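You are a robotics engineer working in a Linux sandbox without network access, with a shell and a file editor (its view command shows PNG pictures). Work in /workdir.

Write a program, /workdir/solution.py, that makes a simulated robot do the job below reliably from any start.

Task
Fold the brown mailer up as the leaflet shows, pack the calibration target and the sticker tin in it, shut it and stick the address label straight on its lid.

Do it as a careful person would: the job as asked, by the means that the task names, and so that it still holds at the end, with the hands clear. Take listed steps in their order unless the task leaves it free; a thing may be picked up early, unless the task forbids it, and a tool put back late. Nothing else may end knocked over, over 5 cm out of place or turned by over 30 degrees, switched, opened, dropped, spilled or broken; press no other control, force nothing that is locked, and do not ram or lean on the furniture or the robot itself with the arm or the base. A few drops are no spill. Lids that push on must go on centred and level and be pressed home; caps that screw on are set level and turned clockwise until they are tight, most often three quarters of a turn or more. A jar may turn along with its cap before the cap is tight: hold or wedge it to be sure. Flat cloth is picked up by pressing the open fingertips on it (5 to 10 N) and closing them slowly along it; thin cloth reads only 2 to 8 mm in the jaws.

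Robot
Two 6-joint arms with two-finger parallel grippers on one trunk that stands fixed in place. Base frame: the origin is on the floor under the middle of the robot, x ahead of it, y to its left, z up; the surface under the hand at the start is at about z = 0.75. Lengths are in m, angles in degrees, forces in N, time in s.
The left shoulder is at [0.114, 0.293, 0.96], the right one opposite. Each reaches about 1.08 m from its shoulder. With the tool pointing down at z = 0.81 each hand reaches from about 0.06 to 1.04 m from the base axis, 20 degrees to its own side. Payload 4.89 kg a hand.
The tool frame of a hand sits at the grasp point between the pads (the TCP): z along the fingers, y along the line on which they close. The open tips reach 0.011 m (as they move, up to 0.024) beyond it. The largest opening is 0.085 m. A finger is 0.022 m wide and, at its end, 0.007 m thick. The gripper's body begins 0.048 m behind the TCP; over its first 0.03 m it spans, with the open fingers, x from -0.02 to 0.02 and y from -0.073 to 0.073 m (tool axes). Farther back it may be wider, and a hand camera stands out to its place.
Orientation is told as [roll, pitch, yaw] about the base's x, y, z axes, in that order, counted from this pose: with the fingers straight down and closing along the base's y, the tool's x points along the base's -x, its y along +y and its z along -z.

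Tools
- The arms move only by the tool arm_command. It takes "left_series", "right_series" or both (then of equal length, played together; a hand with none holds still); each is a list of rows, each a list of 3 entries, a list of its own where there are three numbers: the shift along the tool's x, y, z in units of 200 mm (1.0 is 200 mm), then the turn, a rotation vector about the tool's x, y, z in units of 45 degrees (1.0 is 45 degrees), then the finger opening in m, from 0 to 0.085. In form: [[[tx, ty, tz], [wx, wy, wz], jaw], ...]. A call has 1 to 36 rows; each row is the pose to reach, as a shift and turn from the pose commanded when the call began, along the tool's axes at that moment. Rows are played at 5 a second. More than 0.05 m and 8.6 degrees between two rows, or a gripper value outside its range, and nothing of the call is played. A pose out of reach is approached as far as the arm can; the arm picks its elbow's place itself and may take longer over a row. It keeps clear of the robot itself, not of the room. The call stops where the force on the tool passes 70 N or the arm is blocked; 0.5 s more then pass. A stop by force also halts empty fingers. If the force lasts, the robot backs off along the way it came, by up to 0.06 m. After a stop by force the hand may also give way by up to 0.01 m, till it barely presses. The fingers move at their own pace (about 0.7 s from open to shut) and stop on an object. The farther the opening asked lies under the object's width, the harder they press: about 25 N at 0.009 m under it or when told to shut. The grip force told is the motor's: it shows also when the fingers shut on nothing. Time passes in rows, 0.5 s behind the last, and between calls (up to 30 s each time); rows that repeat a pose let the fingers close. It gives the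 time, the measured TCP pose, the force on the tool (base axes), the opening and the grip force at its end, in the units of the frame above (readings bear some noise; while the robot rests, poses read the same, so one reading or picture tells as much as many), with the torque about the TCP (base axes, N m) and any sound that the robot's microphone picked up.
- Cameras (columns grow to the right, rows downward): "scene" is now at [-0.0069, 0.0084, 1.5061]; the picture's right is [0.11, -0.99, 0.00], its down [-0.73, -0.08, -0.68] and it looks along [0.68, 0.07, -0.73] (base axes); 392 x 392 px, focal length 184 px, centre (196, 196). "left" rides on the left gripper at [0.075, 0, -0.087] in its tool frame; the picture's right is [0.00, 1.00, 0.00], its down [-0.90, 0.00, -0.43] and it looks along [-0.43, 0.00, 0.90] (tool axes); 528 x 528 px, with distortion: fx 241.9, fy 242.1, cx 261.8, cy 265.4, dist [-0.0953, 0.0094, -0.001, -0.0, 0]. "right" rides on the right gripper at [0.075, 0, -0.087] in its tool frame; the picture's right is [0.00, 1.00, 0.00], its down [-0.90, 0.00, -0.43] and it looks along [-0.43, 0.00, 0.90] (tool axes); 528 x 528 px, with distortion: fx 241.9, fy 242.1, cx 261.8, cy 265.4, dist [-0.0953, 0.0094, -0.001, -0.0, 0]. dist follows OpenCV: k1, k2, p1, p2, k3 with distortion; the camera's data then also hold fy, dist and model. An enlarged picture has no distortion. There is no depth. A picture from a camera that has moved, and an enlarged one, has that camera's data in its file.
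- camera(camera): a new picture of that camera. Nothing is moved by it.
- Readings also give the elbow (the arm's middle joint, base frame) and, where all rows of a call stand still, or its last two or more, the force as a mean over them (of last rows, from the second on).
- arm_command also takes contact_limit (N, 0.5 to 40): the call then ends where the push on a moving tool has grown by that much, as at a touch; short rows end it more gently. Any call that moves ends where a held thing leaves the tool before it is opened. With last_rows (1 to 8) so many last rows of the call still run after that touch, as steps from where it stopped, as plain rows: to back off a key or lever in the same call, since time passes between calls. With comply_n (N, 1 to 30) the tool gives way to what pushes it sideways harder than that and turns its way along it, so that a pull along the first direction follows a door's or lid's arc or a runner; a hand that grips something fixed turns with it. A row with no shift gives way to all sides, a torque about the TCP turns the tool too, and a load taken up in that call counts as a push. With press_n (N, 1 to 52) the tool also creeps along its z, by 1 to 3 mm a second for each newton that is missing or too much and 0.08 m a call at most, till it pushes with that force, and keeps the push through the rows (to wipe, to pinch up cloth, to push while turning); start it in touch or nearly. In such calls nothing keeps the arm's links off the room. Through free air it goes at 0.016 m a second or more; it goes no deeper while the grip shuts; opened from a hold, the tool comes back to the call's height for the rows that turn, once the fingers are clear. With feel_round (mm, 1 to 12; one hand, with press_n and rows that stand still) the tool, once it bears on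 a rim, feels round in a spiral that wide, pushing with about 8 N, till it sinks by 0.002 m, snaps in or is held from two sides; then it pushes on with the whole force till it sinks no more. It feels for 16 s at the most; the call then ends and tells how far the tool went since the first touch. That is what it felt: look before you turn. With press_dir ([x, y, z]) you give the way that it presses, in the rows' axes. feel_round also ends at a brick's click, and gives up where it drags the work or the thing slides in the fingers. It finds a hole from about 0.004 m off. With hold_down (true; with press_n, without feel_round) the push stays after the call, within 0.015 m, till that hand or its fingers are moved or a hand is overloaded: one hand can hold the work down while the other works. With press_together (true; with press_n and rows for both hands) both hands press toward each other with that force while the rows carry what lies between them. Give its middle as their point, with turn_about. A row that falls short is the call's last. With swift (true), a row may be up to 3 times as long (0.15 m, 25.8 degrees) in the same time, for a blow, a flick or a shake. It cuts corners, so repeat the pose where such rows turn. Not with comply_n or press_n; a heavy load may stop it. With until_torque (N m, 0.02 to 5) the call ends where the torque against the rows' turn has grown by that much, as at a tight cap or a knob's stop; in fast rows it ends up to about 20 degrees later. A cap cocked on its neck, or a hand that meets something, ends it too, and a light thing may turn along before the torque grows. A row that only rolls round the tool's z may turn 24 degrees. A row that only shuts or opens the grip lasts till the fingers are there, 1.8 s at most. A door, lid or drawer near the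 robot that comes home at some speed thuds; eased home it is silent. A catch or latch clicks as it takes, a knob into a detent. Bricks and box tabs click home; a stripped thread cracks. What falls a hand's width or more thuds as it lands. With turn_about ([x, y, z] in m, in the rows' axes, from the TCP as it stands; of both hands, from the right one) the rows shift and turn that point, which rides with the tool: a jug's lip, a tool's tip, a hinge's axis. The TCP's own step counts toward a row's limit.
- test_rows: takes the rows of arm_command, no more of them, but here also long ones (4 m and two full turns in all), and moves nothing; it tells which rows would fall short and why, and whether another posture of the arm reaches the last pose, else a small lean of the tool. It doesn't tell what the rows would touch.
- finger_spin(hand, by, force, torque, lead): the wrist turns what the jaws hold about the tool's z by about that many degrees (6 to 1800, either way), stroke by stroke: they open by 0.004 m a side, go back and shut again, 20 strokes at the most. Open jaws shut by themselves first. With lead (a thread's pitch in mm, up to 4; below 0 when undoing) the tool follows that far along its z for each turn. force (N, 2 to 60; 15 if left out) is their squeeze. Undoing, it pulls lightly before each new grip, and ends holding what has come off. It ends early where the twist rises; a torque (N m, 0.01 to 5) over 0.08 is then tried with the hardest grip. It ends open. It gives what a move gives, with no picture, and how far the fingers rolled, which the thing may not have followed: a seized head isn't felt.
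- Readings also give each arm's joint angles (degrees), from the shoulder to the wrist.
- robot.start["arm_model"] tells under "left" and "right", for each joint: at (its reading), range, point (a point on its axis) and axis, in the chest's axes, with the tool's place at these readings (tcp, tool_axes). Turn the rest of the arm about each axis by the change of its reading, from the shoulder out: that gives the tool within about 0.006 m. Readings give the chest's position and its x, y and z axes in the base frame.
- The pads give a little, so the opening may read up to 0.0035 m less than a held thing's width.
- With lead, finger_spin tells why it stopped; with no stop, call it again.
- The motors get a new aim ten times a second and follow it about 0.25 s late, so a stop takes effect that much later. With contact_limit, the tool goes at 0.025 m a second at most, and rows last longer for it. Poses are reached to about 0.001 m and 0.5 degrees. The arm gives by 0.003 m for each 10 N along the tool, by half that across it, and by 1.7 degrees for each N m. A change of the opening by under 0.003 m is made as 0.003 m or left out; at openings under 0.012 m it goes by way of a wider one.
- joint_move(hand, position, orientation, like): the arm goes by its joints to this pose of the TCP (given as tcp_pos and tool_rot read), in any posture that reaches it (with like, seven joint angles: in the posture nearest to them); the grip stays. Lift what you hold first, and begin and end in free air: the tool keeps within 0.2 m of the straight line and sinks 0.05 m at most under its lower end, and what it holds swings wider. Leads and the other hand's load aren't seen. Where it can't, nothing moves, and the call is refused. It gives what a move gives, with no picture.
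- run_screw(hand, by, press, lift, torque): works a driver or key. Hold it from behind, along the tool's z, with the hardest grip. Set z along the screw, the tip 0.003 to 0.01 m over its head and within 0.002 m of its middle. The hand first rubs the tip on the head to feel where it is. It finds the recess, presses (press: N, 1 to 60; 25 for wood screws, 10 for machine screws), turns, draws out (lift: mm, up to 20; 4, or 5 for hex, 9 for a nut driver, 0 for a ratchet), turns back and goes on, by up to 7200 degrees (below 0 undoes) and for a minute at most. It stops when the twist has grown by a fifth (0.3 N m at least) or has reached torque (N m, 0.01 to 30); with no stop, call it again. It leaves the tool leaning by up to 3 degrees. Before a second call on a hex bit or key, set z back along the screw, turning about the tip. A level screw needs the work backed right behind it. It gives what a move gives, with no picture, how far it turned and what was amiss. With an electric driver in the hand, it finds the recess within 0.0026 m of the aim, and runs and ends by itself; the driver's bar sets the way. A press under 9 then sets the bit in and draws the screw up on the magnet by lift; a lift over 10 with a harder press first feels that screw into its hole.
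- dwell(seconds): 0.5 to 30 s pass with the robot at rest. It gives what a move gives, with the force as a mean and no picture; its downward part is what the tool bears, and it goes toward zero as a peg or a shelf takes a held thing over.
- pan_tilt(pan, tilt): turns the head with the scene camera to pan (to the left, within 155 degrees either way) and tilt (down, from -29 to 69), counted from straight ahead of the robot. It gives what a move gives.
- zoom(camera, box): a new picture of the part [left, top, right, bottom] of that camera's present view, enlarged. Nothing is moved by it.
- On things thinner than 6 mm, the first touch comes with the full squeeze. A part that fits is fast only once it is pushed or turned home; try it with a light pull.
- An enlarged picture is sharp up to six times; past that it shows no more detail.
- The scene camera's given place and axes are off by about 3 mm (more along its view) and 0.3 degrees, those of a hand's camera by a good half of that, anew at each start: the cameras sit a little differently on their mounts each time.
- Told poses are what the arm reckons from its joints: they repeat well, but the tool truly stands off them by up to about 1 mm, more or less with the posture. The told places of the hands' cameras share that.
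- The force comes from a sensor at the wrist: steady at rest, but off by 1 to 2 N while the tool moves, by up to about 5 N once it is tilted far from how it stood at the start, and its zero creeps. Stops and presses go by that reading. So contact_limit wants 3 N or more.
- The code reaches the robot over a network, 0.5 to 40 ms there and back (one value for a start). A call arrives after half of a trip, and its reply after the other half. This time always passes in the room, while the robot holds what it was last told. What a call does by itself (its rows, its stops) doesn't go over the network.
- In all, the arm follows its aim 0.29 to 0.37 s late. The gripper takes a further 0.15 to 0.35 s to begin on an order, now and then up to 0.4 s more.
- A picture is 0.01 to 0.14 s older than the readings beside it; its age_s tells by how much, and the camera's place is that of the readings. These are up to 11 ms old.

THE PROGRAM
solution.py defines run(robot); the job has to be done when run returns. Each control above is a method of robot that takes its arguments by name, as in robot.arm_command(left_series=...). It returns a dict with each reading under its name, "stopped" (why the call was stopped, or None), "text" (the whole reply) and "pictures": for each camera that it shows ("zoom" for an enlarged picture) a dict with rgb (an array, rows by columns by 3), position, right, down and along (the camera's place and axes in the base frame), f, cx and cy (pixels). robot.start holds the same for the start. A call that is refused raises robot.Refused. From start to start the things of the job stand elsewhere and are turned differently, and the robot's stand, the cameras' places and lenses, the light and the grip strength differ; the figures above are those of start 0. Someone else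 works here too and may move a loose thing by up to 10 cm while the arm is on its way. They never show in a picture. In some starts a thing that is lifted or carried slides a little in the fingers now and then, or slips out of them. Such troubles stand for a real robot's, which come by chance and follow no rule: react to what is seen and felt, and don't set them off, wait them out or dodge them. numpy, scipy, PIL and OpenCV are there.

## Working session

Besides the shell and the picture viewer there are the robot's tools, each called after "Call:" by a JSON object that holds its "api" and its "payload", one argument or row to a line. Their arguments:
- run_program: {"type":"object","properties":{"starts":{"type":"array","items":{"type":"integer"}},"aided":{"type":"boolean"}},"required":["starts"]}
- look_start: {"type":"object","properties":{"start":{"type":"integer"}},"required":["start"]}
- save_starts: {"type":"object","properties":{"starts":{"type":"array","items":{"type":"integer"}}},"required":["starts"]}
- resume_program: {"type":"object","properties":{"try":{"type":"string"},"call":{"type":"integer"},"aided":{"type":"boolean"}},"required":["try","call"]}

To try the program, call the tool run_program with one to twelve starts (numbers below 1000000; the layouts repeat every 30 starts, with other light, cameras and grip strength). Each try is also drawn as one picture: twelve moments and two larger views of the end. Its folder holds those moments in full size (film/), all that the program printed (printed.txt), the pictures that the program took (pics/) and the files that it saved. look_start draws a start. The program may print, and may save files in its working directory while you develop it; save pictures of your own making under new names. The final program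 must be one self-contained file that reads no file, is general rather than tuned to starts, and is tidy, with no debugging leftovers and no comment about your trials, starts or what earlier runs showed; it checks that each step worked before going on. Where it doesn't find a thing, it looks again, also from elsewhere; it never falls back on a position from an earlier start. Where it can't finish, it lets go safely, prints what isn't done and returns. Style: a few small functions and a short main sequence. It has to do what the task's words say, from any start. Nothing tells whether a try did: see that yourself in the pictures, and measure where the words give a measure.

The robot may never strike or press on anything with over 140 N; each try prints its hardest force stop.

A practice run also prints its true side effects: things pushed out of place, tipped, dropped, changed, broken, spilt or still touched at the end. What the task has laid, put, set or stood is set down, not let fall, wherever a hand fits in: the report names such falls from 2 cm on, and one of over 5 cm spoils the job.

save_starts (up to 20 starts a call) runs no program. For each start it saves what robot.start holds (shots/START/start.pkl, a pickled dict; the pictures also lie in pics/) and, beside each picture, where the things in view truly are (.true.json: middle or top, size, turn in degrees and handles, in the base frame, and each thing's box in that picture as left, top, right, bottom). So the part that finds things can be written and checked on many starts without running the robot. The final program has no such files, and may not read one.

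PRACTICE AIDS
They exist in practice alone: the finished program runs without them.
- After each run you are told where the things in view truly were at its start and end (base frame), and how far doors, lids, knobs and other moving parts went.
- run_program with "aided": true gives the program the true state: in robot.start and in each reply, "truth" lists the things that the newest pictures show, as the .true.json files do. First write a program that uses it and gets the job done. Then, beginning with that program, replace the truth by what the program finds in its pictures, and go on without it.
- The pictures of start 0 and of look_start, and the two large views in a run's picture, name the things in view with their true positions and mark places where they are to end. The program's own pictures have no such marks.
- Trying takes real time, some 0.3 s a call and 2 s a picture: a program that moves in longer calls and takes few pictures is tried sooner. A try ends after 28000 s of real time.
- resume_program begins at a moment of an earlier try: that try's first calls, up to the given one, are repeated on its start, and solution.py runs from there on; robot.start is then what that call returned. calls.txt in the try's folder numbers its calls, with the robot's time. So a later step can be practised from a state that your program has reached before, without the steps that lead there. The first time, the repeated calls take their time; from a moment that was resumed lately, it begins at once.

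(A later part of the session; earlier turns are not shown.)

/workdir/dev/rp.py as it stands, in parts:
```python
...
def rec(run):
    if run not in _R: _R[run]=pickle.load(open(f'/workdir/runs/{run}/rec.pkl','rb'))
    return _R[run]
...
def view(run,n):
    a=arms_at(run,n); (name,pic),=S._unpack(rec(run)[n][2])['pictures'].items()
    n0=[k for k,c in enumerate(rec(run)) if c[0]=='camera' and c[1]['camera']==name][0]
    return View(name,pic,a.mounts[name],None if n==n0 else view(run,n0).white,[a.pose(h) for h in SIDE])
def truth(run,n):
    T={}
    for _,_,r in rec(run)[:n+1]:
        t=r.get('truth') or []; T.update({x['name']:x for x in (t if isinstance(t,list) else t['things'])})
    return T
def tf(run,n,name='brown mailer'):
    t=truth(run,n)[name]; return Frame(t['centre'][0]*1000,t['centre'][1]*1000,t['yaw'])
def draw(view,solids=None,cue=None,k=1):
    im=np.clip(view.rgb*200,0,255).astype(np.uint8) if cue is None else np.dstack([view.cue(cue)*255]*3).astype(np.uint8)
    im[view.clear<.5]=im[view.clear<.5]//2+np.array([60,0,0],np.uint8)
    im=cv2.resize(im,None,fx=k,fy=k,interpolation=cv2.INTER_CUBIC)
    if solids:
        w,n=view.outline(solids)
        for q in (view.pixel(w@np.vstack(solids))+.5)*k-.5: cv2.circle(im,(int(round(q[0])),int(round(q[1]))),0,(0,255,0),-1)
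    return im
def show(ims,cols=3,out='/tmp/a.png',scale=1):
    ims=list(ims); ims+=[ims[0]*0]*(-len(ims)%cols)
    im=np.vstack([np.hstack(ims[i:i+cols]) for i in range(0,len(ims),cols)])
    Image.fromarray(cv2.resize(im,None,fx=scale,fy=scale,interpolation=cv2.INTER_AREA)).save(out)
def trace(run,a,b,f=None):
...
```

```bash
cd /workdir; cat src/g_shut.py src/h_label.py src/z_main.py; cat dev/mk.sh
```

```text
# ---------------------------------------------------------------- shutting the lid

def fold_wing(arms, f, hand):
    """One hand holds the lid's top while the other overbends a wing."""
    s, holder = SIDE[hand], OTHER[hand]

    def pinch(back, jaw):
        return f.pose((-s * (45 + back * sin(25)), 51.5, 145 + back * cos(25)), lean(-s * 25, 0, -s * U), jaw)

    def at(angle):
        return flap_push(f, lean(s * (48 - 36 * ramp(angle, 40, 110)), -25), s, 1, (76.8 * s, 51.5, 118), angle)

    R = lean(s * 48, -25)
    arms.go({holder: [pinch(90, 50)], hand: [f.pose((s * 175, 0, 150), R), f.pose((s * 170, 85, 125), R)]})
    arms.move(holder, pinch(0, 50), *[pinch(0, 0)] * 3, step=25)
    require(1.5 < arms.pose(holder).jaw < 5, 'the lid is not in the fingers')
    arms.move(hand, *map(at, [*range(-25, 160, 10), 163, 170]))
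    arms.wait(3)
    arms.move(hand, *map(at, (150, 130, 110, 90, 70)), f.pose((s * 150, -10, 170), lean(s * 30, -15)))
    arms.move(holder, *[pinch(0, 45)] * 2, pinch(90, 45))


def tuck_axes(lid, tuck):
    """The tuck flap's crease, its direction and the way it is pushed in, at these folds."""
    angle = lid + tuck
    return (np.array([0, 51.5 - 99.8 * sin(lid), 59.5 + 99.8 * cos(lid)]),
            W * cos(angle) - V * sin(angle), -V * cos(angle) - W * sin(angle))


def backstop(f, v=53.5, w=42):
    R = lean(-55, 38)
    return f.pose(against((0, v, w), -V, R), R)


def crease_tuck(arms, f):
    """The left hand stands behind the mailer, where it stays, while the right one bends the tuck flap."""
    def grip(tuck, jaw=0, back=0):
        crease, along, _ = tuck_axes(0, tuck)
        z = -along * cos(30) - U * sin(30)
        return f.pose(crease + 15 * U + 22 * along - z * back, pointing(z, U), jaw)

    arms.go({'right': [grip(0, 50, 70)],
             'left': [f.pose((-170, 40, 170), lean(-30, 10)), f.pose((-120, 100, 110), lean(-50, 25)), backstop(f, 75, 50)]})
    arms.go({'right': [grip(0, 50), *[grip(0)] * 3], 'left': [backstop(f)]}, step=25)
    require(1.5 < arms.pose('right').jaw < 5, 'the tuck flap is not in the fingers')
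    arms.move('right', *map(grip, range(7, 85, 7)))
    arms.wait(4)
    arms.move('right', grip(75), grip(65), *[grip(60, 30)] * 2, grip(60, 30, 50))


def close_lid(arms, f):
    """One finger on the tuck flap and one on the lid steer the flap in behind the front wall."""
    jaw = 40

    def straddle(lid, tuck, rise=0):
        crease, along, push = tuck_axes(lid, tuck)
        finger = 28 * along - 1.5 * push
        tilt = max(0, lid - np.degrees(np.arccos((1.5 - finger @ (V * cos(lid) + W * sin(lid))) / jaw)))
        return f.pose(crease + finger + (V * cos(tilt) + W * sin(tilt)) * jaw / 2 + W * rise, lean(0, -tilt, U), jaw)

    def press(lid):
        finger = np.array([0, 51.5, 59.5]) + 80 * (W * cos(lid) - V * sin(lid)) + 1.5 * (V * cos(lid) + W * sin(lid))
        return f.pose(finger - (V * cos(12) + W * sin(12)) * jaw / 2, lean(0, -12, U), jaw)

    crease_tuck(arms, f)
    arms.move('right', f.pose((30, -20, 235), lean(20, -35, U), jaw), straddle(0, 42, 30), straddle(0, 42))
    arms.move('right', *[straddle(*a) for a in ((2, 60), (5, 75), (10, 87), (18, 94), (26, 99), (34, 105), (42, 111),
                                                (49, 117), (54, 120), (58, 121), (62, 120), (66, 115), (69, 109))], step=10)
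    arms.move('right', *map(press, (71, 74, 77, 80, 83, 86, 88, 90)))
    arms.move('right', press(96), step=2, contact_limit=10)
    arms.wait(4)
    arms.move('right', press(80), press(60), step=10)
    arms.move('left', backstop(f, 80, 50), f.pose((-150, 100, 130), lean(-40, 20)))


def shut(mailer):
    mailer.find()
    for hand in ('right', 'left'):
        mailer.fold({f'{hand} wing': 92}, fold_wing, hand)
    mailer.fold({'lid': 91, 'tuck': 90}, close_lid)


# ---------------------------------------------------------------- the label

LABEL_TILT, LID_TOP, LABEL_PLACE = 33, 59.5, 21


def label_shape(w, tilt=0):
    """The label with its far edge at this height and its near edge raised."""
    flat = cuboid(70, 44, 0, 0)[0] - 22 * V
    return [flat @ turn(U, -tilt).T + (0, 22, w)]


def label_grip(g, w, jaw=0, tilt=LABEL_TILT, back=0):
    """Fingertips over and under the near edge of a label placed as in label_shape; askew, to spare the elbow."""
    slope = turn(U, -LABEL_TILT)
    near_edge = (0, 22, w) + 44 * (W * sin(tilt) - V * cos(tilt))
    return g.pose(near_edge + slope @ V * (12 - back), slope @ turn(W, -30) @ pointing(V, U), jaw)


def sight_label(views, near, w, tilt=0):
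    seen = locate(views, white_cue, label_shape(w, tilt), near, 30, near.yaw + np.arange(-21, 22, 3), 3)
    return seen.frame if seen.support > 0.55 else None


def find_label(arms, feeder):
    for height in (260, 340):
        arms.move('right', overhead(feeder, height, 24))
        feeder = find_feeder(arms.look('right'), feeder, 130) or feeder
        arms.move('right', feeder.pose((0, -90, 170), lean(0, -20), 24))
        label = sight_label(arms.look('right'), feeder.moved(0, -61), 75.4)
        if label:
            return label
    raise Failed('the label is not in sight')


def take_label(arms, g):
    """Pinch the label's overhanging edge and peel it off the feeder; return whether it is in the fingers."""
    arms.move('right', label_grip(g, 150, 24, 9, 10), label_grip(g, 75.4, 24, 9, 30))
    arms.move('right', label_grip(g, 75.4, 24, 9), *[label_grip(g, 75.4, 12, 11)] * 3,
              *[label_grip(g, 75.4, 0, 16)] * 4, step=10)
    arms.move('right', *[label_grip(g, 75.4, 0, tilt) for tilt in range(19, 33, 3)], label_grip(g, 85), step=2)
    arms.move('right', label_grip(g, 115), step=5)
    return arms.pose('right').jaw > 0.1


def lid_touch(f, u, v, w, R):
    return f.pose(against((u, v, w), -W, R), R)


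def lay_label(arms, f):
    """Line the held label up over the lid, lay its far edge on and pin it there while the fingers let go."""
    R, g = lean(-12, 25, -U), f.moved(LABEL_PLACE, -3)
    arms.go({'left': [f.pose((-50, 30, 200), lean(-40, 0)), lid_touch(f, 0, 60, 130, R)],
             'right': [label_grip(g.moved(80, 10), 115), label_grip(g, 110), label_grip(g, 72)]})
    seen = sight_label(arms.look('left'), g.moved(0, 3), 72, LABEL_TILT) or g.moved(0, 3)
    require(arms.pose('right').jaw > 0.1, 'the label has left the fingers')
    g = f.moved(LABEL_PLACE, 0, g.yaw - seen.yaw).moved(*seen.local(g.origin)[:2])
    arms.move('right', label_grip(g, 70), label_grip(g, 57), step=3)
    arms.move('left', lid_touch(f, LABEL_PLACE, 25, 85, R), lid_touch(f, LABEL_PLACE, 17, 66, R))
    arms.move('left', lid_touch(f, LABEL_PLACE, 17, 50, R), step=2, contact_limit=6)
    slack = shifted(arms.aim['right'], g.R @ (0, 4 * sin(LABEL_TILT), 4 * cos(LABEL_TILT)), 14)
    arms.move('right', *[slack] * 4, shifted(slack, g.R @ (0, -30, 6)), step=4)
    arms.move('right', shifted(slack, g.R @ (50, -30, 70)), overhead(f, 240, aside=220))
    arms.move('left', lid_touch(f, LABEL_PLACE, 17, 80, R))


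def press_label(arms, f):
    R = lean(camera=-U)
    arms.move('left', f.pose((LABEL_PLACE, 0, 80), R), f.pose((LABEL_PLACE, 0, 66), R))
    arms.move('left', f.pose((LABEL_PLACE, 0, 50), R), step=2, contact_limit=6)
    w = f.local(arms.tip('left'))[2] - 2
    arms.move('left', *[f.pose((LABEL_PLACE + u, v, w + rise), R)
                        for u in (0, -24, 24) for v in (15, 0, -15) for rise in (8, 8, 0, 0, 8)],
              f.pose((0, 0, 130), R))


def stick_label(arms, mailer, bench):
    require(any(take_label(arms, find_label(arms, bench.feeder)) for _ in range(4)), 'the label stays on the feeder')
    mailer.find(['left'])
    lay_label(arms, mailer.frame)
    press_label(arms, mailer.frame)
    mailer.find()
    label = sight_label(arms.look(*SIDE), mailer.frame.moved(LABEL_PLACE), LID_TOP)
    require(label and abs(wrap(label.yaw - mailer.frame.yaw)) < 5, 'the label does not lie straight on the lid')


# ---------------------------------------------------------------- the job

def let_go(arms):
    """Set down whatever is held and lift the hands away."""
    for hand in SIDE:
        arms.resync(hand)
        jaw = arms.pose(hand).jaw
        if jaw > 30 and arms.state[f'{hand}_grip_force'] > 5:
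            arms.move(hand, shifted(arms.aim[hand], (TABLE - arms.tip(hand)) * W), step=5, contact_limit=4)
        loose = arms.aim[hand]._replace(jaw=min(jaw + 12, 85))
        arms.move(hand, loose, loose, loose, shifted(loose, W * max(TABLE + 200 - loose.p[2], 0)))


def run(robot):
    arms = Arms(robot)
    to_do = ['fold the mailer', 'pack the calibration target', 'pack the sticker tin', 'shut the lid', 'stick the label on']
    try:
        bench, blank = survey(arms)
        mailer, station = Mailer(arms, blank), choose_station(bench)
        bring_to_station(arms, mailer, station, bench)
        fold_tray(mailer, station)
        to_do.pop(0)
        pack(arms, TARGET, mailer, bench)
        to_do.pop(0)
        pack(arms, TIN, mailer, bench, packed=[TARGET])
        to_do.pop(0)
        shut(mailer)
        to_do.pop(0)
        stick_label(arms, mailer, bench)
        print('The mailer is folded, packed, shut and labelled.')
    except (Failed, robot.Refused) as trouble:
        print(f'Stopped because {trouble}. Not done: {", ".join(to_do)}.')
        with suppress(Failed, robot.Refused):
            let_go(arms)
#!/bin/bash
# mk.sh [final | "STOP_AT list" "REPLAY tuple"]
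cd /workdir; cat src/[a-z]_*.py > solution.py
[ "$1" = final ] && exit
cat dev/hook.py >> solution.py; echo "STOP_AT = ${1:-[]}; REPLAY = ${2:-None}" >> solution.py
python3 -m pyflakes solution.py 2>/dev/null | grep -v "_P\b"; python3 -m py_compile solution.py
```

```bash
cd /workdir; cat dev/hook.py; cat dev/rp.py; cat dev/lg.sh; ls -d 0*_start* | tail -20
```

```text
# ================= dev hooks
import pickle as _pk, time as _tm, traceback as _tb
_LOG = []
def log(*a):
    _LOG.append(' '.join(str(x) for x in a))
    if _P.echo: print(_LOG[-1])
    else: open('log.txt', 'w').write('\n'.join(_LOG) + '\n')
def _pack(r):
    r = dict(r)
    if r.get('pictures'): r['pictures'] = {k: {**p, 'rgb': cv2.imencode('.png', np.ascontiguousarray(p['rgb']))[1]} for k, p in r['pictures'].items()}
    return r
def _unpack(r):
    r = dict(r)
    if r.get('pictures'): r['pictures'] = {k: {**p, 'rgb': cv2.imdecode(p['rgb'], 1)} for k, p in r['pictures'].items()}
    return r
class _Stop(BaseException): pass
class _Proxy:
    def __init__(s, robot, old=None, upto=0):
        s.r, s.n, s.old, s.upto, s.truth, s.t = robot, 0, old, upto, {}, 0
        s.echo = False; s.Refused = robot.Refused if robot else ZeroDivisionError
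        s.rec = [old[0] if old else ('start', {}, _pack(robot.start))]; s.start = _unpack(s.rec[0][2]); s.see(s.start)
    def see(s, r):
        T = r.get('truth') or []; T = T if isinstance(T, list) else T['things']
        s.truth.update({t['name']: t for t in T}); s.t = r.get('time_s', s.t)
    def __getattr__(s, name):
        def call(**kw):
            s.n += 1
            if s.n <= s.upto:
                if s.old[s.n][0] != name: log('!! replay mismatch', s.n, name, s.old[s.n][0]); raise _Stop
                s.rec.append(s.old[s.n]); r = _unpack(s.old[s.n][2])
            else:
                if not s.r: raise _Stop
                try: r = getattr(s.r, name)(**kw)
                except s.Refused as e: log(f'#{s.n} REFUSED', e); raise
                s.rec.append((name, kw, _pack(r)))
            s.see(r)
            heard = [l for l in r['text'].split('\n') if 'heard' in l or 'out of reach' in l]
            big = [f'{h[0]}F{np.round(r[h + "_wrist_force"])}' for h in SIDE if h + '_wrist_force' in r and np.linalg.norm(r[h + '_wrist_force']) > 36 and name != 'camera']
            if r.get('stopped') or heard or big: log(f'   #{s.n}', str(r.get('stopped') or '')[:70], *[h[:60] for h in heard], *big)
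            return r
        return call
_NAMES = {'front wall': 'front', 'back wall': 'back', 'lid': 'lid', 'tuck flap': 'tuck', **{f'{h} {a}': f'{h[0].upper()}{b}' for h in SIDE for a, b in (('outer wall', 'out'), ('wall top', 'top'), ('inner wall', 'in'), ('front ear', 'fe'), ('back ear', 'be'), ('lid wing', 'wing'))}}
def _tf(name):
    t = _P.truth.get(name); return t and Frame(t['centre'][0] * 1000, t['centre'][1] * 1000, t['yaw'])
def _err(f, name, per=360):
    g = _tf(name)
    if not f: return 'None'
    return '(%.1f,%.1f,%.1f)' % (f.x, f.y, f.yaw) + (' err(%.1f,%.1f,%.1f)' % (*g.local(f.origin)[:2], wrap(f.yaw - g.yaw, per)) + (' tilt%d' % _P.truth[name]['tilt'] if _P.truth[name]['tilt'] else '') if g else '')
def _folds(): return ' '.join(f"{_NAMES.get(n[13:], n[13:])}{t['now']:.0f}" for n, t in _P.truth.items() if abs(t.get('now', 0)) > 1.5)
def _wrap(name, before=None, after=None):
    fn = globals().get(name)
    if not fn: return
    def w(*a, **k):
        if before: before(*a, **k)
        r = fn(*a, **k)
        if after: after(r, *a, **k)
        return r
    globals()[name] = w
def _step(name):
    def before(*a, **k):
        tag = name + ''.join(' ' + (x if isinstance(x, str) else x.name) for x in a if isinstance(x, (str, Item)))
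        log(f'#{_P.n} {_P.t:.0f}s {tag}')
        if tag in STOP_AT: raise _Stop
    _wrap(name, before)
for _n in ('survey bring_to_station slide_blank raise_front_wall crease_back_wall raise_back_wall fold_ears right_back_wall raise_side_wall lock_side_wall '
           'hold_front_wall pack pick put shut fold_wing crease_tuck close_lid stick_label take_label lay_label press_label let_go').split(): _step(_n)
_wrap('sight_mailer', after=lambda r, *a, **k: log(f'   #{_P.n} mailer', _err(r.frame, 'brown mailer'), 'sup %.2f' % r.support, *[f'{n}={v:.0f}' for n, v in r.folds.items() if v != round(v)], '|', _folds()))
_wrap('sight_item', after=lambda r, v, item, *a, **k: log(f'   #{_P.n}', item.name, _err(r, item.name, 180), 'sup %.2f' % _SUP[0]))
_wrap('sight_label', after=lambda r, *a, **k: log(f'   #{_P.n} label', _err(r, 'address label'), 'sup %.2f' % _SUP[0]))
_wrap('find_feeder', after=lambda r, *a, **k: log(f'   #{_P.n} feeder', _err(r, 'label feeder'), 'sup %.2f' % _SUP[0]))
_wrap('survey', after=lambda r, arms: log('   edge %.1f %.1f' % (r[0].edge.x, r[0].edge.yaw), 'board', _err(r[0].board, 'kitting board', 180), 'blank', _err(r[1], 'brown mailer'), *[np.round(m, 2) for m in arms.mounts.values()]))
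_wrap('covered_floor', after=lambda r, *a: log(f'   #{_P.n} covered {r:.0f}'))
_SUP = [0]
_wrap('refine', after=lambda r, *a, **k: _SUP.__setitem__(0, r.support))
_wrap('best_of', after=lambda r, *a, **k: _SUP.__setitem__(0, r.support))
_run = run
def run(robot, replay=None, echo=False):
    global _P
    replay = replay or REPLAY
    old = _pk.load(open(f'/workdir/runs/{replay[0]}/rec.pkl', 'rb')) if replay else None
    _P = _Proxy(robot, old, min(replay[1], len(old) - 1) if replay else 0); _P.echo = echo; t0 = _tm.time()
    def say(*a): log('PRINT', *a)
    globals()['print'] = print if echo else say
    try: _run(_P)
    except _Stop: log('dev stop')
    except Exception: log(_tb.format_exc())
    log(f'end #{_P.n} {_P.t:.0f}s real {_tm.time() - t0:.0f}s cpu {_tm.process_time():.0f}s |', _folds())
    if robot: _pk.dump(_P.rec, open('rec.pkl', 'wb'))
"""offline replay helpers: S = module of the current src + hooks"""
import sys,glob,pickle,types,numpy as np
from PIL import Image
np.set_printoptions(precision=1,suppress=True,linewidth=200)
def module(run=None):
    S=types.ModuleType('S')
    src=open(f'/workdir/runs/{run}/solution.py').read() if run else ''.join(open(f).read() for f in sorted(glob.glob('/workdir/src/[a-z]_*.py')))+open('/workdir/dev/hook.py').read()
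    exec(src+'\nSTOP_AT=[];REPLAY=None',S.__dict__); return S
S=module(); globals().update({k:v for k,v in S.__dict__.items() if not k.startswith('_') and k not in('run','log')})
_R={}
def rec(run):
    if run not in _R: _R[run]=pickle.load(open(f'/workdir/runs/{run}/rec.pkl','rb'))
    return _R[run]
def arms_at(run,n):
    R=rec(run); a=Arms(types.SimpleNamespace(start=R[0][2]))
    for _,_,r in R[1:n+1]: a.state.update({k:v for k,v in r.items() if k!='pictures'})
    L=[l for l in open(f'/workdir/runs/{run}/log.txt') if l.startswith('   edge')]
    if L: a.mounts={h:np.array(x.split(']')[0].split(),float) for h,x in zip(SIDE,L[0].split('[')[1:])}
    return a
def view(run,n):
    a=arms_at(run,n); (name,pic),=S._unpack(rec(run)[n][2])['pictures'].items()
    n0=[k for k,c in enumerate(rec(run)) if c[0]=='camera' and c[1]['camera']==name][0]
    return View(name,pic,a.mounts[name],None if n==n0 else view(run,n0).white,[a.pose(h) for h in SIDE])
def truth(run,n):
    T={}
    for _,_,r in rec(run)[:n+1]:
        t=r.get('truth') or []; T.update({x['name']:x for x in (t if isinstance(t,list) else t['things'])})
    return T
def tf(run,n,name='brown mailer'):
    t=truth(run,n)[name]; return Frame(t['centre'][0]*1000,t['centre'][1]*1000,t['yaw'])
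def draw(view,solids=None,cue=None,k=1):
    im=np.clip(view.rgb*200,0,255).astype(np.uint8) if cue is None else np.dstack([view.cue(cue)*255]*3).astype(np.uint8)
    im[view.clear<.5]=im[view.clear<.5]//2+np.array([60,0,0],np.uint8)
    im=cv2.resize(im,None,fx=k,fy=k,interpolation=cv2.INTER_CUBIC)
    if solids:
        w,n=view.outline(solids)
        for q in (view.pixel(w@np.vstack(solids))+.5)*k-.5: cv2.circle(im,(int(round(q[0])),int(round(q[1]))),0,(0,255,0),-1)
    return im
def show(ims,cols=3,out='/tmp/a.png',scale=1):
    ims=list(ims); ims+=[ims[0]*0]*(-len(ims)%cols)
    im=np.vstack([np.hstack(ims[i:i+cols]) for i in range(0,len(ims),cols)])
    Image.fromarray(cv2.resize(im,None,fx=scale,fy=scale,interpolation=cv2.INTER_AREA)).save(out)
def trace(run,a,b,f=None):
    for n in range(a,b+1):
        if n>=len(rec(run)): break
        name,kw,r=rec(run)[n]
        if name=='camera': continue
        A=arms_at(run,n); g=f or tf(run,n); T=truth(run,n)
        rows=len(kw.get('left_series') or kw.get('right_series') or [])
        hs=[h for h in SIDE if h+'_series' in kw] or list(SIDE)
        m=T.get('brown mailer'); m=m and (g.local(np.array(m['centre'])*1000)[:2].round(),round(wrap(m['yaw']-g.yaw)),m['tilt'])
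        print(n,f'{r["time_s"]:.0f}s',name[:3],rows,*[f'{h[0].upper()}{g.local(A.tip(h))} F{A.force(h)@g.R} j{A.pose(h).jaw:.1f}' for h in hs],(r['stopped'] or '')[:40],'click'*('click' in r['text']),m if f else '',
              ' '.join(f"{S._NAMES.get(k[13:],k[13:])}{t['now']:.0f}" for k,t in T.items() if abs(t.get('now',0))>1.5 and abs(t['now']-truth(run,max(n-1,0)).get(k,{}).get('now',0))>1))
#!/bin/bash
# lg.sh [-s] NNN... : logs; -s = only the unusual lines
cd /workdir; S=0; [ "$1" = -s ] && S=1 && shift
for d in $( [ -z "$1" ] && ls -d runs/* | tail -1 || for n in "$@"; do ls -d runs/${n}*; done); do echo "== $d"
python3 - $d $S <<'P'
import sys,re
d,S=sys.argv[1],int(sys.argv[2]); last={}; out=[]; seen=set()
for l in open(d+'/log.txt'):
    l=l.rstrip()
    if '|' in l:
        a,b=l.split('|'); now=dict(re.findall(r'([A-Za-z]+)(-?\d+)',b)); l=a+'|'+' '.join(k+v for k,v in now.items() if abs(int(v)-int(last.get(k,0)))>2 or l.startswith('end') and k in('lid','tuck')); last=now
    l=l.replace('the force on the tool changed by as much','touch').replace('the force on the tool changed by as muc','touch').replace('stopped in ','').replace(' hand)',')')
    if re.search(r'touch$|held thing',l) and not (S==0 and 'held' in l): continue
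    if S:
        if l.startswith('#'):
            tag=l.split(' ',2)[2]
            if tag in seen and not tag.startswith('hold_front'): out.append('AGAIN '+l)
            seen.add(tag); continue
        m=re.search(r'err\(([-\d.]+),([-\d.]+),([-\d.]+)\).*sup ([\d.]+)',l)
        if m and max(abs(float(m[1])),abs(float(m[2])))<3.6 and abs(float(m[3]))<1.5 and float(m[4])>(.5 if 'feeder' in l else .68): continue
        if 'click' in l or 'covered' in l or '   edge' in l: continue
    out.append(l[:200])
print('\n'.join(out))
P
donels: cannot access '0*_start*': No such file or directory
```

```bash
cd /workdir; D=$(ls -d */050_start7 050_start7 2>/dev/null | head -1); echo $D; cut -c1-260 $D/log.txt | head -120
```

```text
runs/050_start7
#0 0s survey
   #4 feeder (710.4,-262.2,252.9) err(-2.8,-3.6,-0.1) sup 0.66
   edge 491.0 -89.8 board (798.3,485.5,136.9) err(0.5,-1.6,-0.1) blank (699.0,183.7,187.5) err(2.1,0.0,0.5) [-0.1   0.29  2.48  0.28  0.03 -0.13] [-1.88  2.4   0.15  0.02  0.27 -0.35]
#8 10s bring_to_station
   #12 mailer (700.8,184.4,187.6) err(0.2,-0.4,0.6) sup 0.95 | 
   #16 mailer (698.8,182.7,187.8) err(2.3,1.1,0.8) sup 0.88 | 
#16 20s slide_blank
   #25 mailer (569.5,72.5,-110.5) err(0.1,-1.6,0.5) sup 0.94 | 
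   #29 mailer (570.4,69.3,-110.1) err(2.8,0.5,0.9) sup 0.80 | 
#29 51s slide_blank
   #37 mailer (520.4,62.1,-93.6) err(0.0,-1.6,0.4) sup 0.94 | 
#37 64s raise_front_wall
   #40 stopped in row 3 (left hand): the force on the tool changed by as much
   #49 mailer (521.8,62.6,-94.1) err(-0.6,-1.3,-0.1) sup 0.95 front=84 | front83
#49 93s crease_back_wall
   #53 stopped in row 3 (left hand): the force on the tool changed by as much
   #55 stopped in row 16 (right hand): the held thing left the tool; the comm
   #63 mailer (466.7,61.3,-92.1) err(-0.3,-1.3,-0.1) tilt11 sup 0.60 front=94 back=35 lid=41 | front81 lid-2 back12
   #63 mailer (467.3,61.6,-92.2) err(-0.5,-0.7,-0.2) tilt11 sup 0.88 front=93 | front81 lid-2 back12
#63 120s crease_back_wall
   #67 stopped in row 3 (left hand): the force on the tool changed by as much
   #76 mailer (485.1,60.3,-92.7) err(-0.2,18.1,0.3) tilt34 sup 0.48 front=83 back=40 | front70 lid8 back33
   #76 mailer (484.9,60.0,-92.7) err(0.1,18.0,0.3) tilt34 sup 0.51 front=83 | front70 lid8 back33
   #80 mailer (483.2,57.2,-92.8) err(3.0,16.4,0.2) tilt34 sup 0.57 front=86 back=34 lid=-0 | front70 lid8 back33
   #80 mailer (482.8,57.3,-92.8) err(2.8,16.0,0.2) tilt34 sup 0.58 front=86 | front70 lid8 back33
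#80 155s crease_back_wall
PRINT Backing out because the front wall does not stand.
   #87 mailer (481.9,58.0,-96.6) err(0.2,15.0,0.4) tilt32 sup 0.51 front=85 back=-24 lid=30 | front70 back32
   #87 mailer (480.9,58.7,-96.6) err(-0.4,13.9,0.4) tilt32 sup 0.50 front=85 | front70 back32
   #91 mailer (479.7,57.2,-96.5) err(1.2,12.9,0.5) tilt32 sup 0.52 front=86 back=79 lid=-77 | front70 back32
   #91 mailer (479.1,56.8,-96.6) err(1.7,12.4,0.4) tilt32 sup 0.48 front=86 | front70 back32
PRINT Stopped because the mailer is not in sight, or not folded as it should be by now. Not done: fold the mailer, pack the calibration target, pack the sticker tin, shut the lid, stick the label on.
#91 175s let_go
end #93 182s real 286s cpu 21s | front70 back32
```

```bash
cd /workdir; cat > /tmp/t.py <<'E'
import sys; sys.path.insert(0,'/workdir/dev')
from rp import *
trace('050_start7',50,60,tf('050_start7',49))
print(rec('050_start7')[55][2]['text'][:900])
print()
trace('050_start4',48,60,tf('050_start4',47))
E
python3 /tmp/t.py; grep -n crease_back runs/050_start4/log.txt; cut -c1-220 runs/050_start5/log.txt | tail -40
```

```text
50 97s arm 12 L[-44.6  94.8  60.5] F[ 1.2  1.1 -0.9] j0.0 R[ 44.1 -67.3  85.2] F[-0.1  0.1  0.2] j39.9   (array([0., 0.]), 0, 0) 
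51 99s arm 5 R[ 44.1 -58.3  33.1] F[ 0.2 -0.3  0.5] j2.7   (array([ 0., -1.]), 0, 0) front80
52 100s arm 2 L[-44.3  94.5  13.5] F[0.4 1.9 0. ] j0.0   (array([ 0., -2.]), 0, 0) 
53 101s arm 3 L[-44.4  94.9   8.3] F[0.6 1.6 2.4] j0.0 stopped in row 3 (left hand): the force   (array([-1., -1.]), 0, 0) 
54 103s arm 5 L[-44.4  94.6   7. ] F[-2.3  0.6 13.4] j0.0   (array([-1., -1.]), 0, 0) 
55 106s arm 33 R[ 44.3  36.5 130.6] F[-0.6 -1.   0.4] j0.0 stopped in row 16 (right hand): the held  (array([2., 2.]), 1, 15) front79 back15
56 111s arm 18 R[ 44.2 -20.4 106.4] F[-0.3  0.1  0.6] j0.0   (array([2., 2.]), 1, 15) 
57 113s arm 7 L[-190.2  189.7   98.7] F[2.4 0.6 0.8] j0.0   (array([2., 2.]), 1, 15) 
58 115s arm 9 R[ 44.7 -58.2  32.7] F[-0.4 -0.5  0.9] j0.0   (array([  5., -55.]), 2, 7) front82 lid-2 back12
59 116s arm 3 R[ 44.4 -67.3  85.6] F[-0.2 -0.3 -0.4] j39.9   (array([  5., -55.]), 2, 11) front81
60 120s arm 13 L[-151.3  -12.1  238.3] F[ 0.2  0.8 -0.1] j0.0 R[149.4   9.1 239.4] F[0.5 0.  0. ] j0.0   (array([  5., -55.]), 2, 11) 
time_s: 106.4
left_tcp_pos: [0.6314, 0.1078, 0.777]
left_tool_rot: [-26.8, -20.7, -83.9]
left_wrist_force: [2.3, -1.0, 15.4]
left_still pressing with: 15
left_ft_torque: [0.15, 0.27, -0.15]
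left_width: 0.0
left_grip_force: 11.3
left_joint angles: [7.6, 44.5, 0.0, 84.1, 105.0, 65.6, -86.4]
left_elbow: [0.354, 0.3739, 1.263]
right_tcp_pos: [0.5651, 0.0064, 0.9008]
right_tool_rot: [26.4, -18.1, 76.9]
right_wrist_force: [-1.0, 0.7, 0.4]
right_ft_torque: [-0.11, -0.11, 0.01]
right_width: 0.0
right_grip_force: 16.7
right_joint angles: [18.2, 32.5, 0.0, 85.7, 102.6, 62.1, -66.9]
right_elbow: [0.2749, -0.3419, 1.3178]
right joints allow a turn about the tool's z of: [240.0, -100.0]
chest position: [-0.0003, -0.0001, 0.9599]
chest axes: [[1.0, 0.0, 0.0005], [0.0, 1.0, 0.0], [-0.0005, 0.0, 1.0]]
head pan, tilt: [1.2, 48.1]
stopped in row 16 (right hand): the held thing left the tool; the commanded

50 97s arm 17 L[-56.7 235.   42.8] F[ 3.6  1.8 -2.1] j0.0 R[151.5 -19.2  99.5] F[0.1 0.4 1.2] j0.0   (array([0., 0.]), 0, 0) 
51 98s arm 3 R[161.2   6.7  10.6] F[-0.3  0.2  1.4] j0.0   (array([0., 0.]), 0, 0) 
52 100s arm 3 R[161.    6.7   7.5] F[-0.1  0.6  2.1] j0.0 stopped in row 3 (right hand): the force  (array([0., 0.]), 0, 0) 
53 101s arm 5 R[161.    6.9   6.8] F[ 6.8 -3.7 25.1] j0.0   (array([0., 0.]), 0, 0) 
54 105s arm 17 L[ -9.3 -28.3 159.2] F[ 3.5  1.4 -1.8] j0.0   (array([ 0., -1.]), 0, 0) back114 lid7
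55 108s arm 8 L[-9.3 28.1 43.1] F[3.5 0.9 0.6] j0.0   (array([ 0., -1.]), 0, 0) back127
56 110s arm 6 L[-9.1 24.7 29. ] F[ 4.3  9.2 16.7] j0.0   (array([ 0., -1.]), 0, 0) Rbe-8 Lbe-8 back142
57 118s dwe 0 L[-9.2 21.9 25.4] F[3.  4.2 9.9] j0.0 R[160.7   7.    6.8] F[ 5.7 -2.7 24.6] j0.0   (array([ 0., -1.]), 0, 0) Rbe-28 Lbe-28 back148
58 122s arm 15 L[-190.2  148.1  160.3] F[ 3.1  1.5 -2.4] j0.0   (array([-1., -2.]), 1, 0) Rbe-12 Lbe-12 back87
59 124s arm 5 R[152.3 -51.5  98.5] F[-0.   0.4  0.6] j0.0   (array([-1., -2.]), 1, 0) 
60 127s arm 14 L[-148.   -18.6  241.1] F[-0.2  0.1  0.1] j0.0 R[149.6  16.7 238.6] F[ 0.5 -1.  -0.3] j0.0   (array([-1., -2.]), 1, 0) 
12:#36 64s crease_back_wall
   #64 stopped in row 3 (right hand): the force on the tool changed by as muc
   #75 mailer (575.3,57.2,-94.5) err(-1.1,-0.8,-0.5) sup 0.88 front=81 back=87 lid=2 | Rbe-14 back88 front80 Lbe-14
#75 150s hold_front_wall left
#78 157s fold_ears left
   #87 mailer (563.0,58.7,-90.6) err(-0.7,0.0,-0.6) sup 0.92 front=82 back=78 lid=1 | Rbe-14 back79 Lfe88 front81 Lbe81
#87 181s hold_front_wall right
#90 188s fold_ears right
   #99 mailer (563.5,60.3,-90.2) err(-0.3,-0.5,-0.2) sup 0.96 front=82 back=78 lid=0 | Rbe82 back78 Lfe87 front81 Lbe81 Rfe89
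#99 212s hold_front_wall right
#102 219s right_back_wall right
#105 228s raise_side_wall right
#109 238s lock_side_wall right
   #120 stopped in row 4 (right hand): the force on the tool changed by as muc heard: click
   #126 mailer (564.6,61.5,-90.3) err(-1.5,-0.4,-0.3) sup 0.97 front=88 back=88 lid=1 | Rbe89 Rin93 Rtop86 Rout90 back84 Lfe87 front90 Lbe81 Rfe89
#126 263s hold_front_wall left
#129 270s raise_side_wall left
#133 281s lock_side_wall left
   #140  heard: click
   #144 stopped in row 4 (left hand): the force on the tool changed by as much
   #150 mailer (563.5,59.9,-90.5) err(-0.9,-0.5,-0.5) sup 0.99 front=90 back=89 lid=1 | Rbe89 Rin93 Rtop86 Rout90 back88 Lfe89 front90 Lout90 Ltop89 Lin90 Lbe89 Rfe89
#150 306s hold_front_wall left
   #158 mailer (615.4,58.9,-90.6) err(-0.9,-1.6,-0.6) sup 0.98 front=90 back=90 lid=-1 | Rbe89 Rin93 Rtop86 Rout90 back89 Lfe89 front90 Lout90 Ltop89 Lin90 Lbe89 Rfe89
#158 320s pack calibration target
   #161 calibration target (754.2,312.4,265.4) err(-0.4,0.2,-0.6) sup 0.94
#161 325s pick calibration target
   #164 calibration target (753.9,312.9,265.3) err(-0.9,-0.1,-0.7) sup 0.97
#168 337s put calibration target
   #171 calibration target (590.6,220.5,179.5) err(1.4,-1.5,-0.5) sup 0.81
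   #174 mailer (573.7,28.3,-61.9) err(-0.8,1.3,0.1) sup 0.98 front=89 back=90 lid=1 | Rbe89 Rin93 Rtop86 Rout90 back90 Lfe89 front90 Lout90 Ltop89 Lin90 Lbe89 Rfe89
   #176 stopped in row 11 (left hand): the force on the tool changed by as muc
#177 350s put calibration target
   #180 calibration target (472.2,156.3,208.4) err(2.8,-0.7,-0.6) sup 0.61
   #183 mailer (531.5,-52.2,-112.4) err(-92.4,9.3,-63.4) sup 0.17 back=87 lid=-59 | Rbe89 Rin93 Rtop86 Rout90 back90 Lfe89 front90 Lout90 Ltop89 Lin90 Lbe89 Rfe89
   #186 mailer (620.3,-110.9,-138.2) err(10.2,37.8,-89.2) sup 0.65 front=28 back=65 lid=46 | Rbe89 Rin93 Rtop86 Rout90 back90 Lfe89 front90 Lout90 Ltop89 Lin90 Lbe89 Rfe89
   #187  left hand out of reach, approached as far as the arm can: ro
PRINT Stopped because the arm was stopped (a pose is out of reach). Not done: pack the calibration target, pack the sticker tin, shut the lid, stick the label on.
#187 362s let_go
   #188 stopped in row 2 (left hand): the force on the tool changed by as much
   #189  left hand out of reach, approached as far as the arm can: ro heard: thud
end #189 364s real 642s cpu 18s | Rbe89 Rin93 Rtop86 Rout90 back91 Lfe89 front90 Lout90 Ltop89 Lin91 Lbe90 Rfe89
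```

```bash
cd /workdir; cat > /tmp/t.py <<'E'
import sys; sys.path.insert(0,'/workdir/dev')
from rp import *
trace('050_start7',63,74,tf('050_start7',63))
for n in (49,63,76,80): print(n, truth('050_start7',n)['brown mailer'])
show([draw(view('050_start7',n)) for n in (62,63,75,76)],cols=2)
E
python3 /tmp/t.py
```

```text
64 126s arm 12 L[-45.1  95.2  58.9] F[ 0.6  1.6 -0.3] j0.0 R[ 45.  -67.2  84.7] F[ 0.4 -0.2  0.2] j39.9   (array([0., 0.]), 0, 11) 
65 128s arm 5 R[ 44.7 -57.7  32.1] F[ 0.3 -0.3  0.4] j3.2   (array([-2., -3.]), -1, 6) front73
66 129s arm 2 L[-45.6  95.1  12.4] F[1.2 1.5 1. ] j0.0   (array([-2., -4.]), 0, 7) back10
67 130s arm 3 L[-45.4  95.5   8.3] F[0.5 2.4 1.8] j0.0 stopped in row 3 (left hand): the force   (array([-2., -4.]), -1, 8) back8
68 132s arm 5 L[-45.7  95.8   7.4] F[-1.9  0.7 13.3] j0.0   (array([-2., -4.]), -1, 8) 
69 139s arm 33 R[ 44.5 -18.4 106.2] F[-1.9  3.  -3.9] j3.2   (array([-1., 14.]), -1, 50) front45 lid8 back42
70 142s arm 7 L[-189.3  189.7   99.5] F[1.6 1.5 1.5] j0.0   (array([-2., 16.]), 0, 45) front51 back40
71 145s arm 9 R[ 44.3 -58.5  32.7] F[-0.3 -0.7  0.3] j2.7   (array([-2., -4.]), 0, 7) front72 back33
72 146s arm 3 R[ 44.7 -67.5  84.3] F[-0.3 -0.1 -0.5] j39.9   (array([-2., -3.]), -1, 19) 
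73 149s arm 13 L[-149.7   -6.2  239.1] F[ 0.2  0.5 -0.6] j0.0 R[149.9   3.6 239.5] F[-0.3 -0.3  0.2] j0.0   (array([ 0., -1.]), -1, 34) front70
74 150s dwe 0 L[-149.8   -6.3  239.2] F[ 0.3  0.5 -0.4] j0.0 R[149.9   3.5 239.5] F[-0.3  0.1  0.2] j0.0   (array([ 0., -1.]), -1, 34) 
49 {'name': 'brown mailer', 'centre': [0.523, 0.062, 0.752], 'size': [0.176, 0.103, 0.003], 'yaw': -94.0, 'tilt': 0, 'foot_top_z': [0.75, 0.753]}
63 {'name': 'brown mailer', 'centre': [0.468, 0.061, 0.762], 'size': [0.176, 0.103, 0.003], 'yaw': -92.0, 'tilt': 11, 'foot_top_z': [0.75, 0.773]}
76 {'name': 'brown mailer', 'centre': [0.467, 0.061, 0.78], 'size': [0.176, 0.103, 0.003], 'yaw': -93.0, 'tilt': 34, 'foot_top_z': [0.751, 0.81]}
80 {'name': 'brown mailer', 'centre': [0.467, 0.061, 0.78], 'size': [0.176, 0.103, 0.003], 'yaw': -93.0, 'tilt': 34, 'foot_top_z': [0.751, 0.81]}
```

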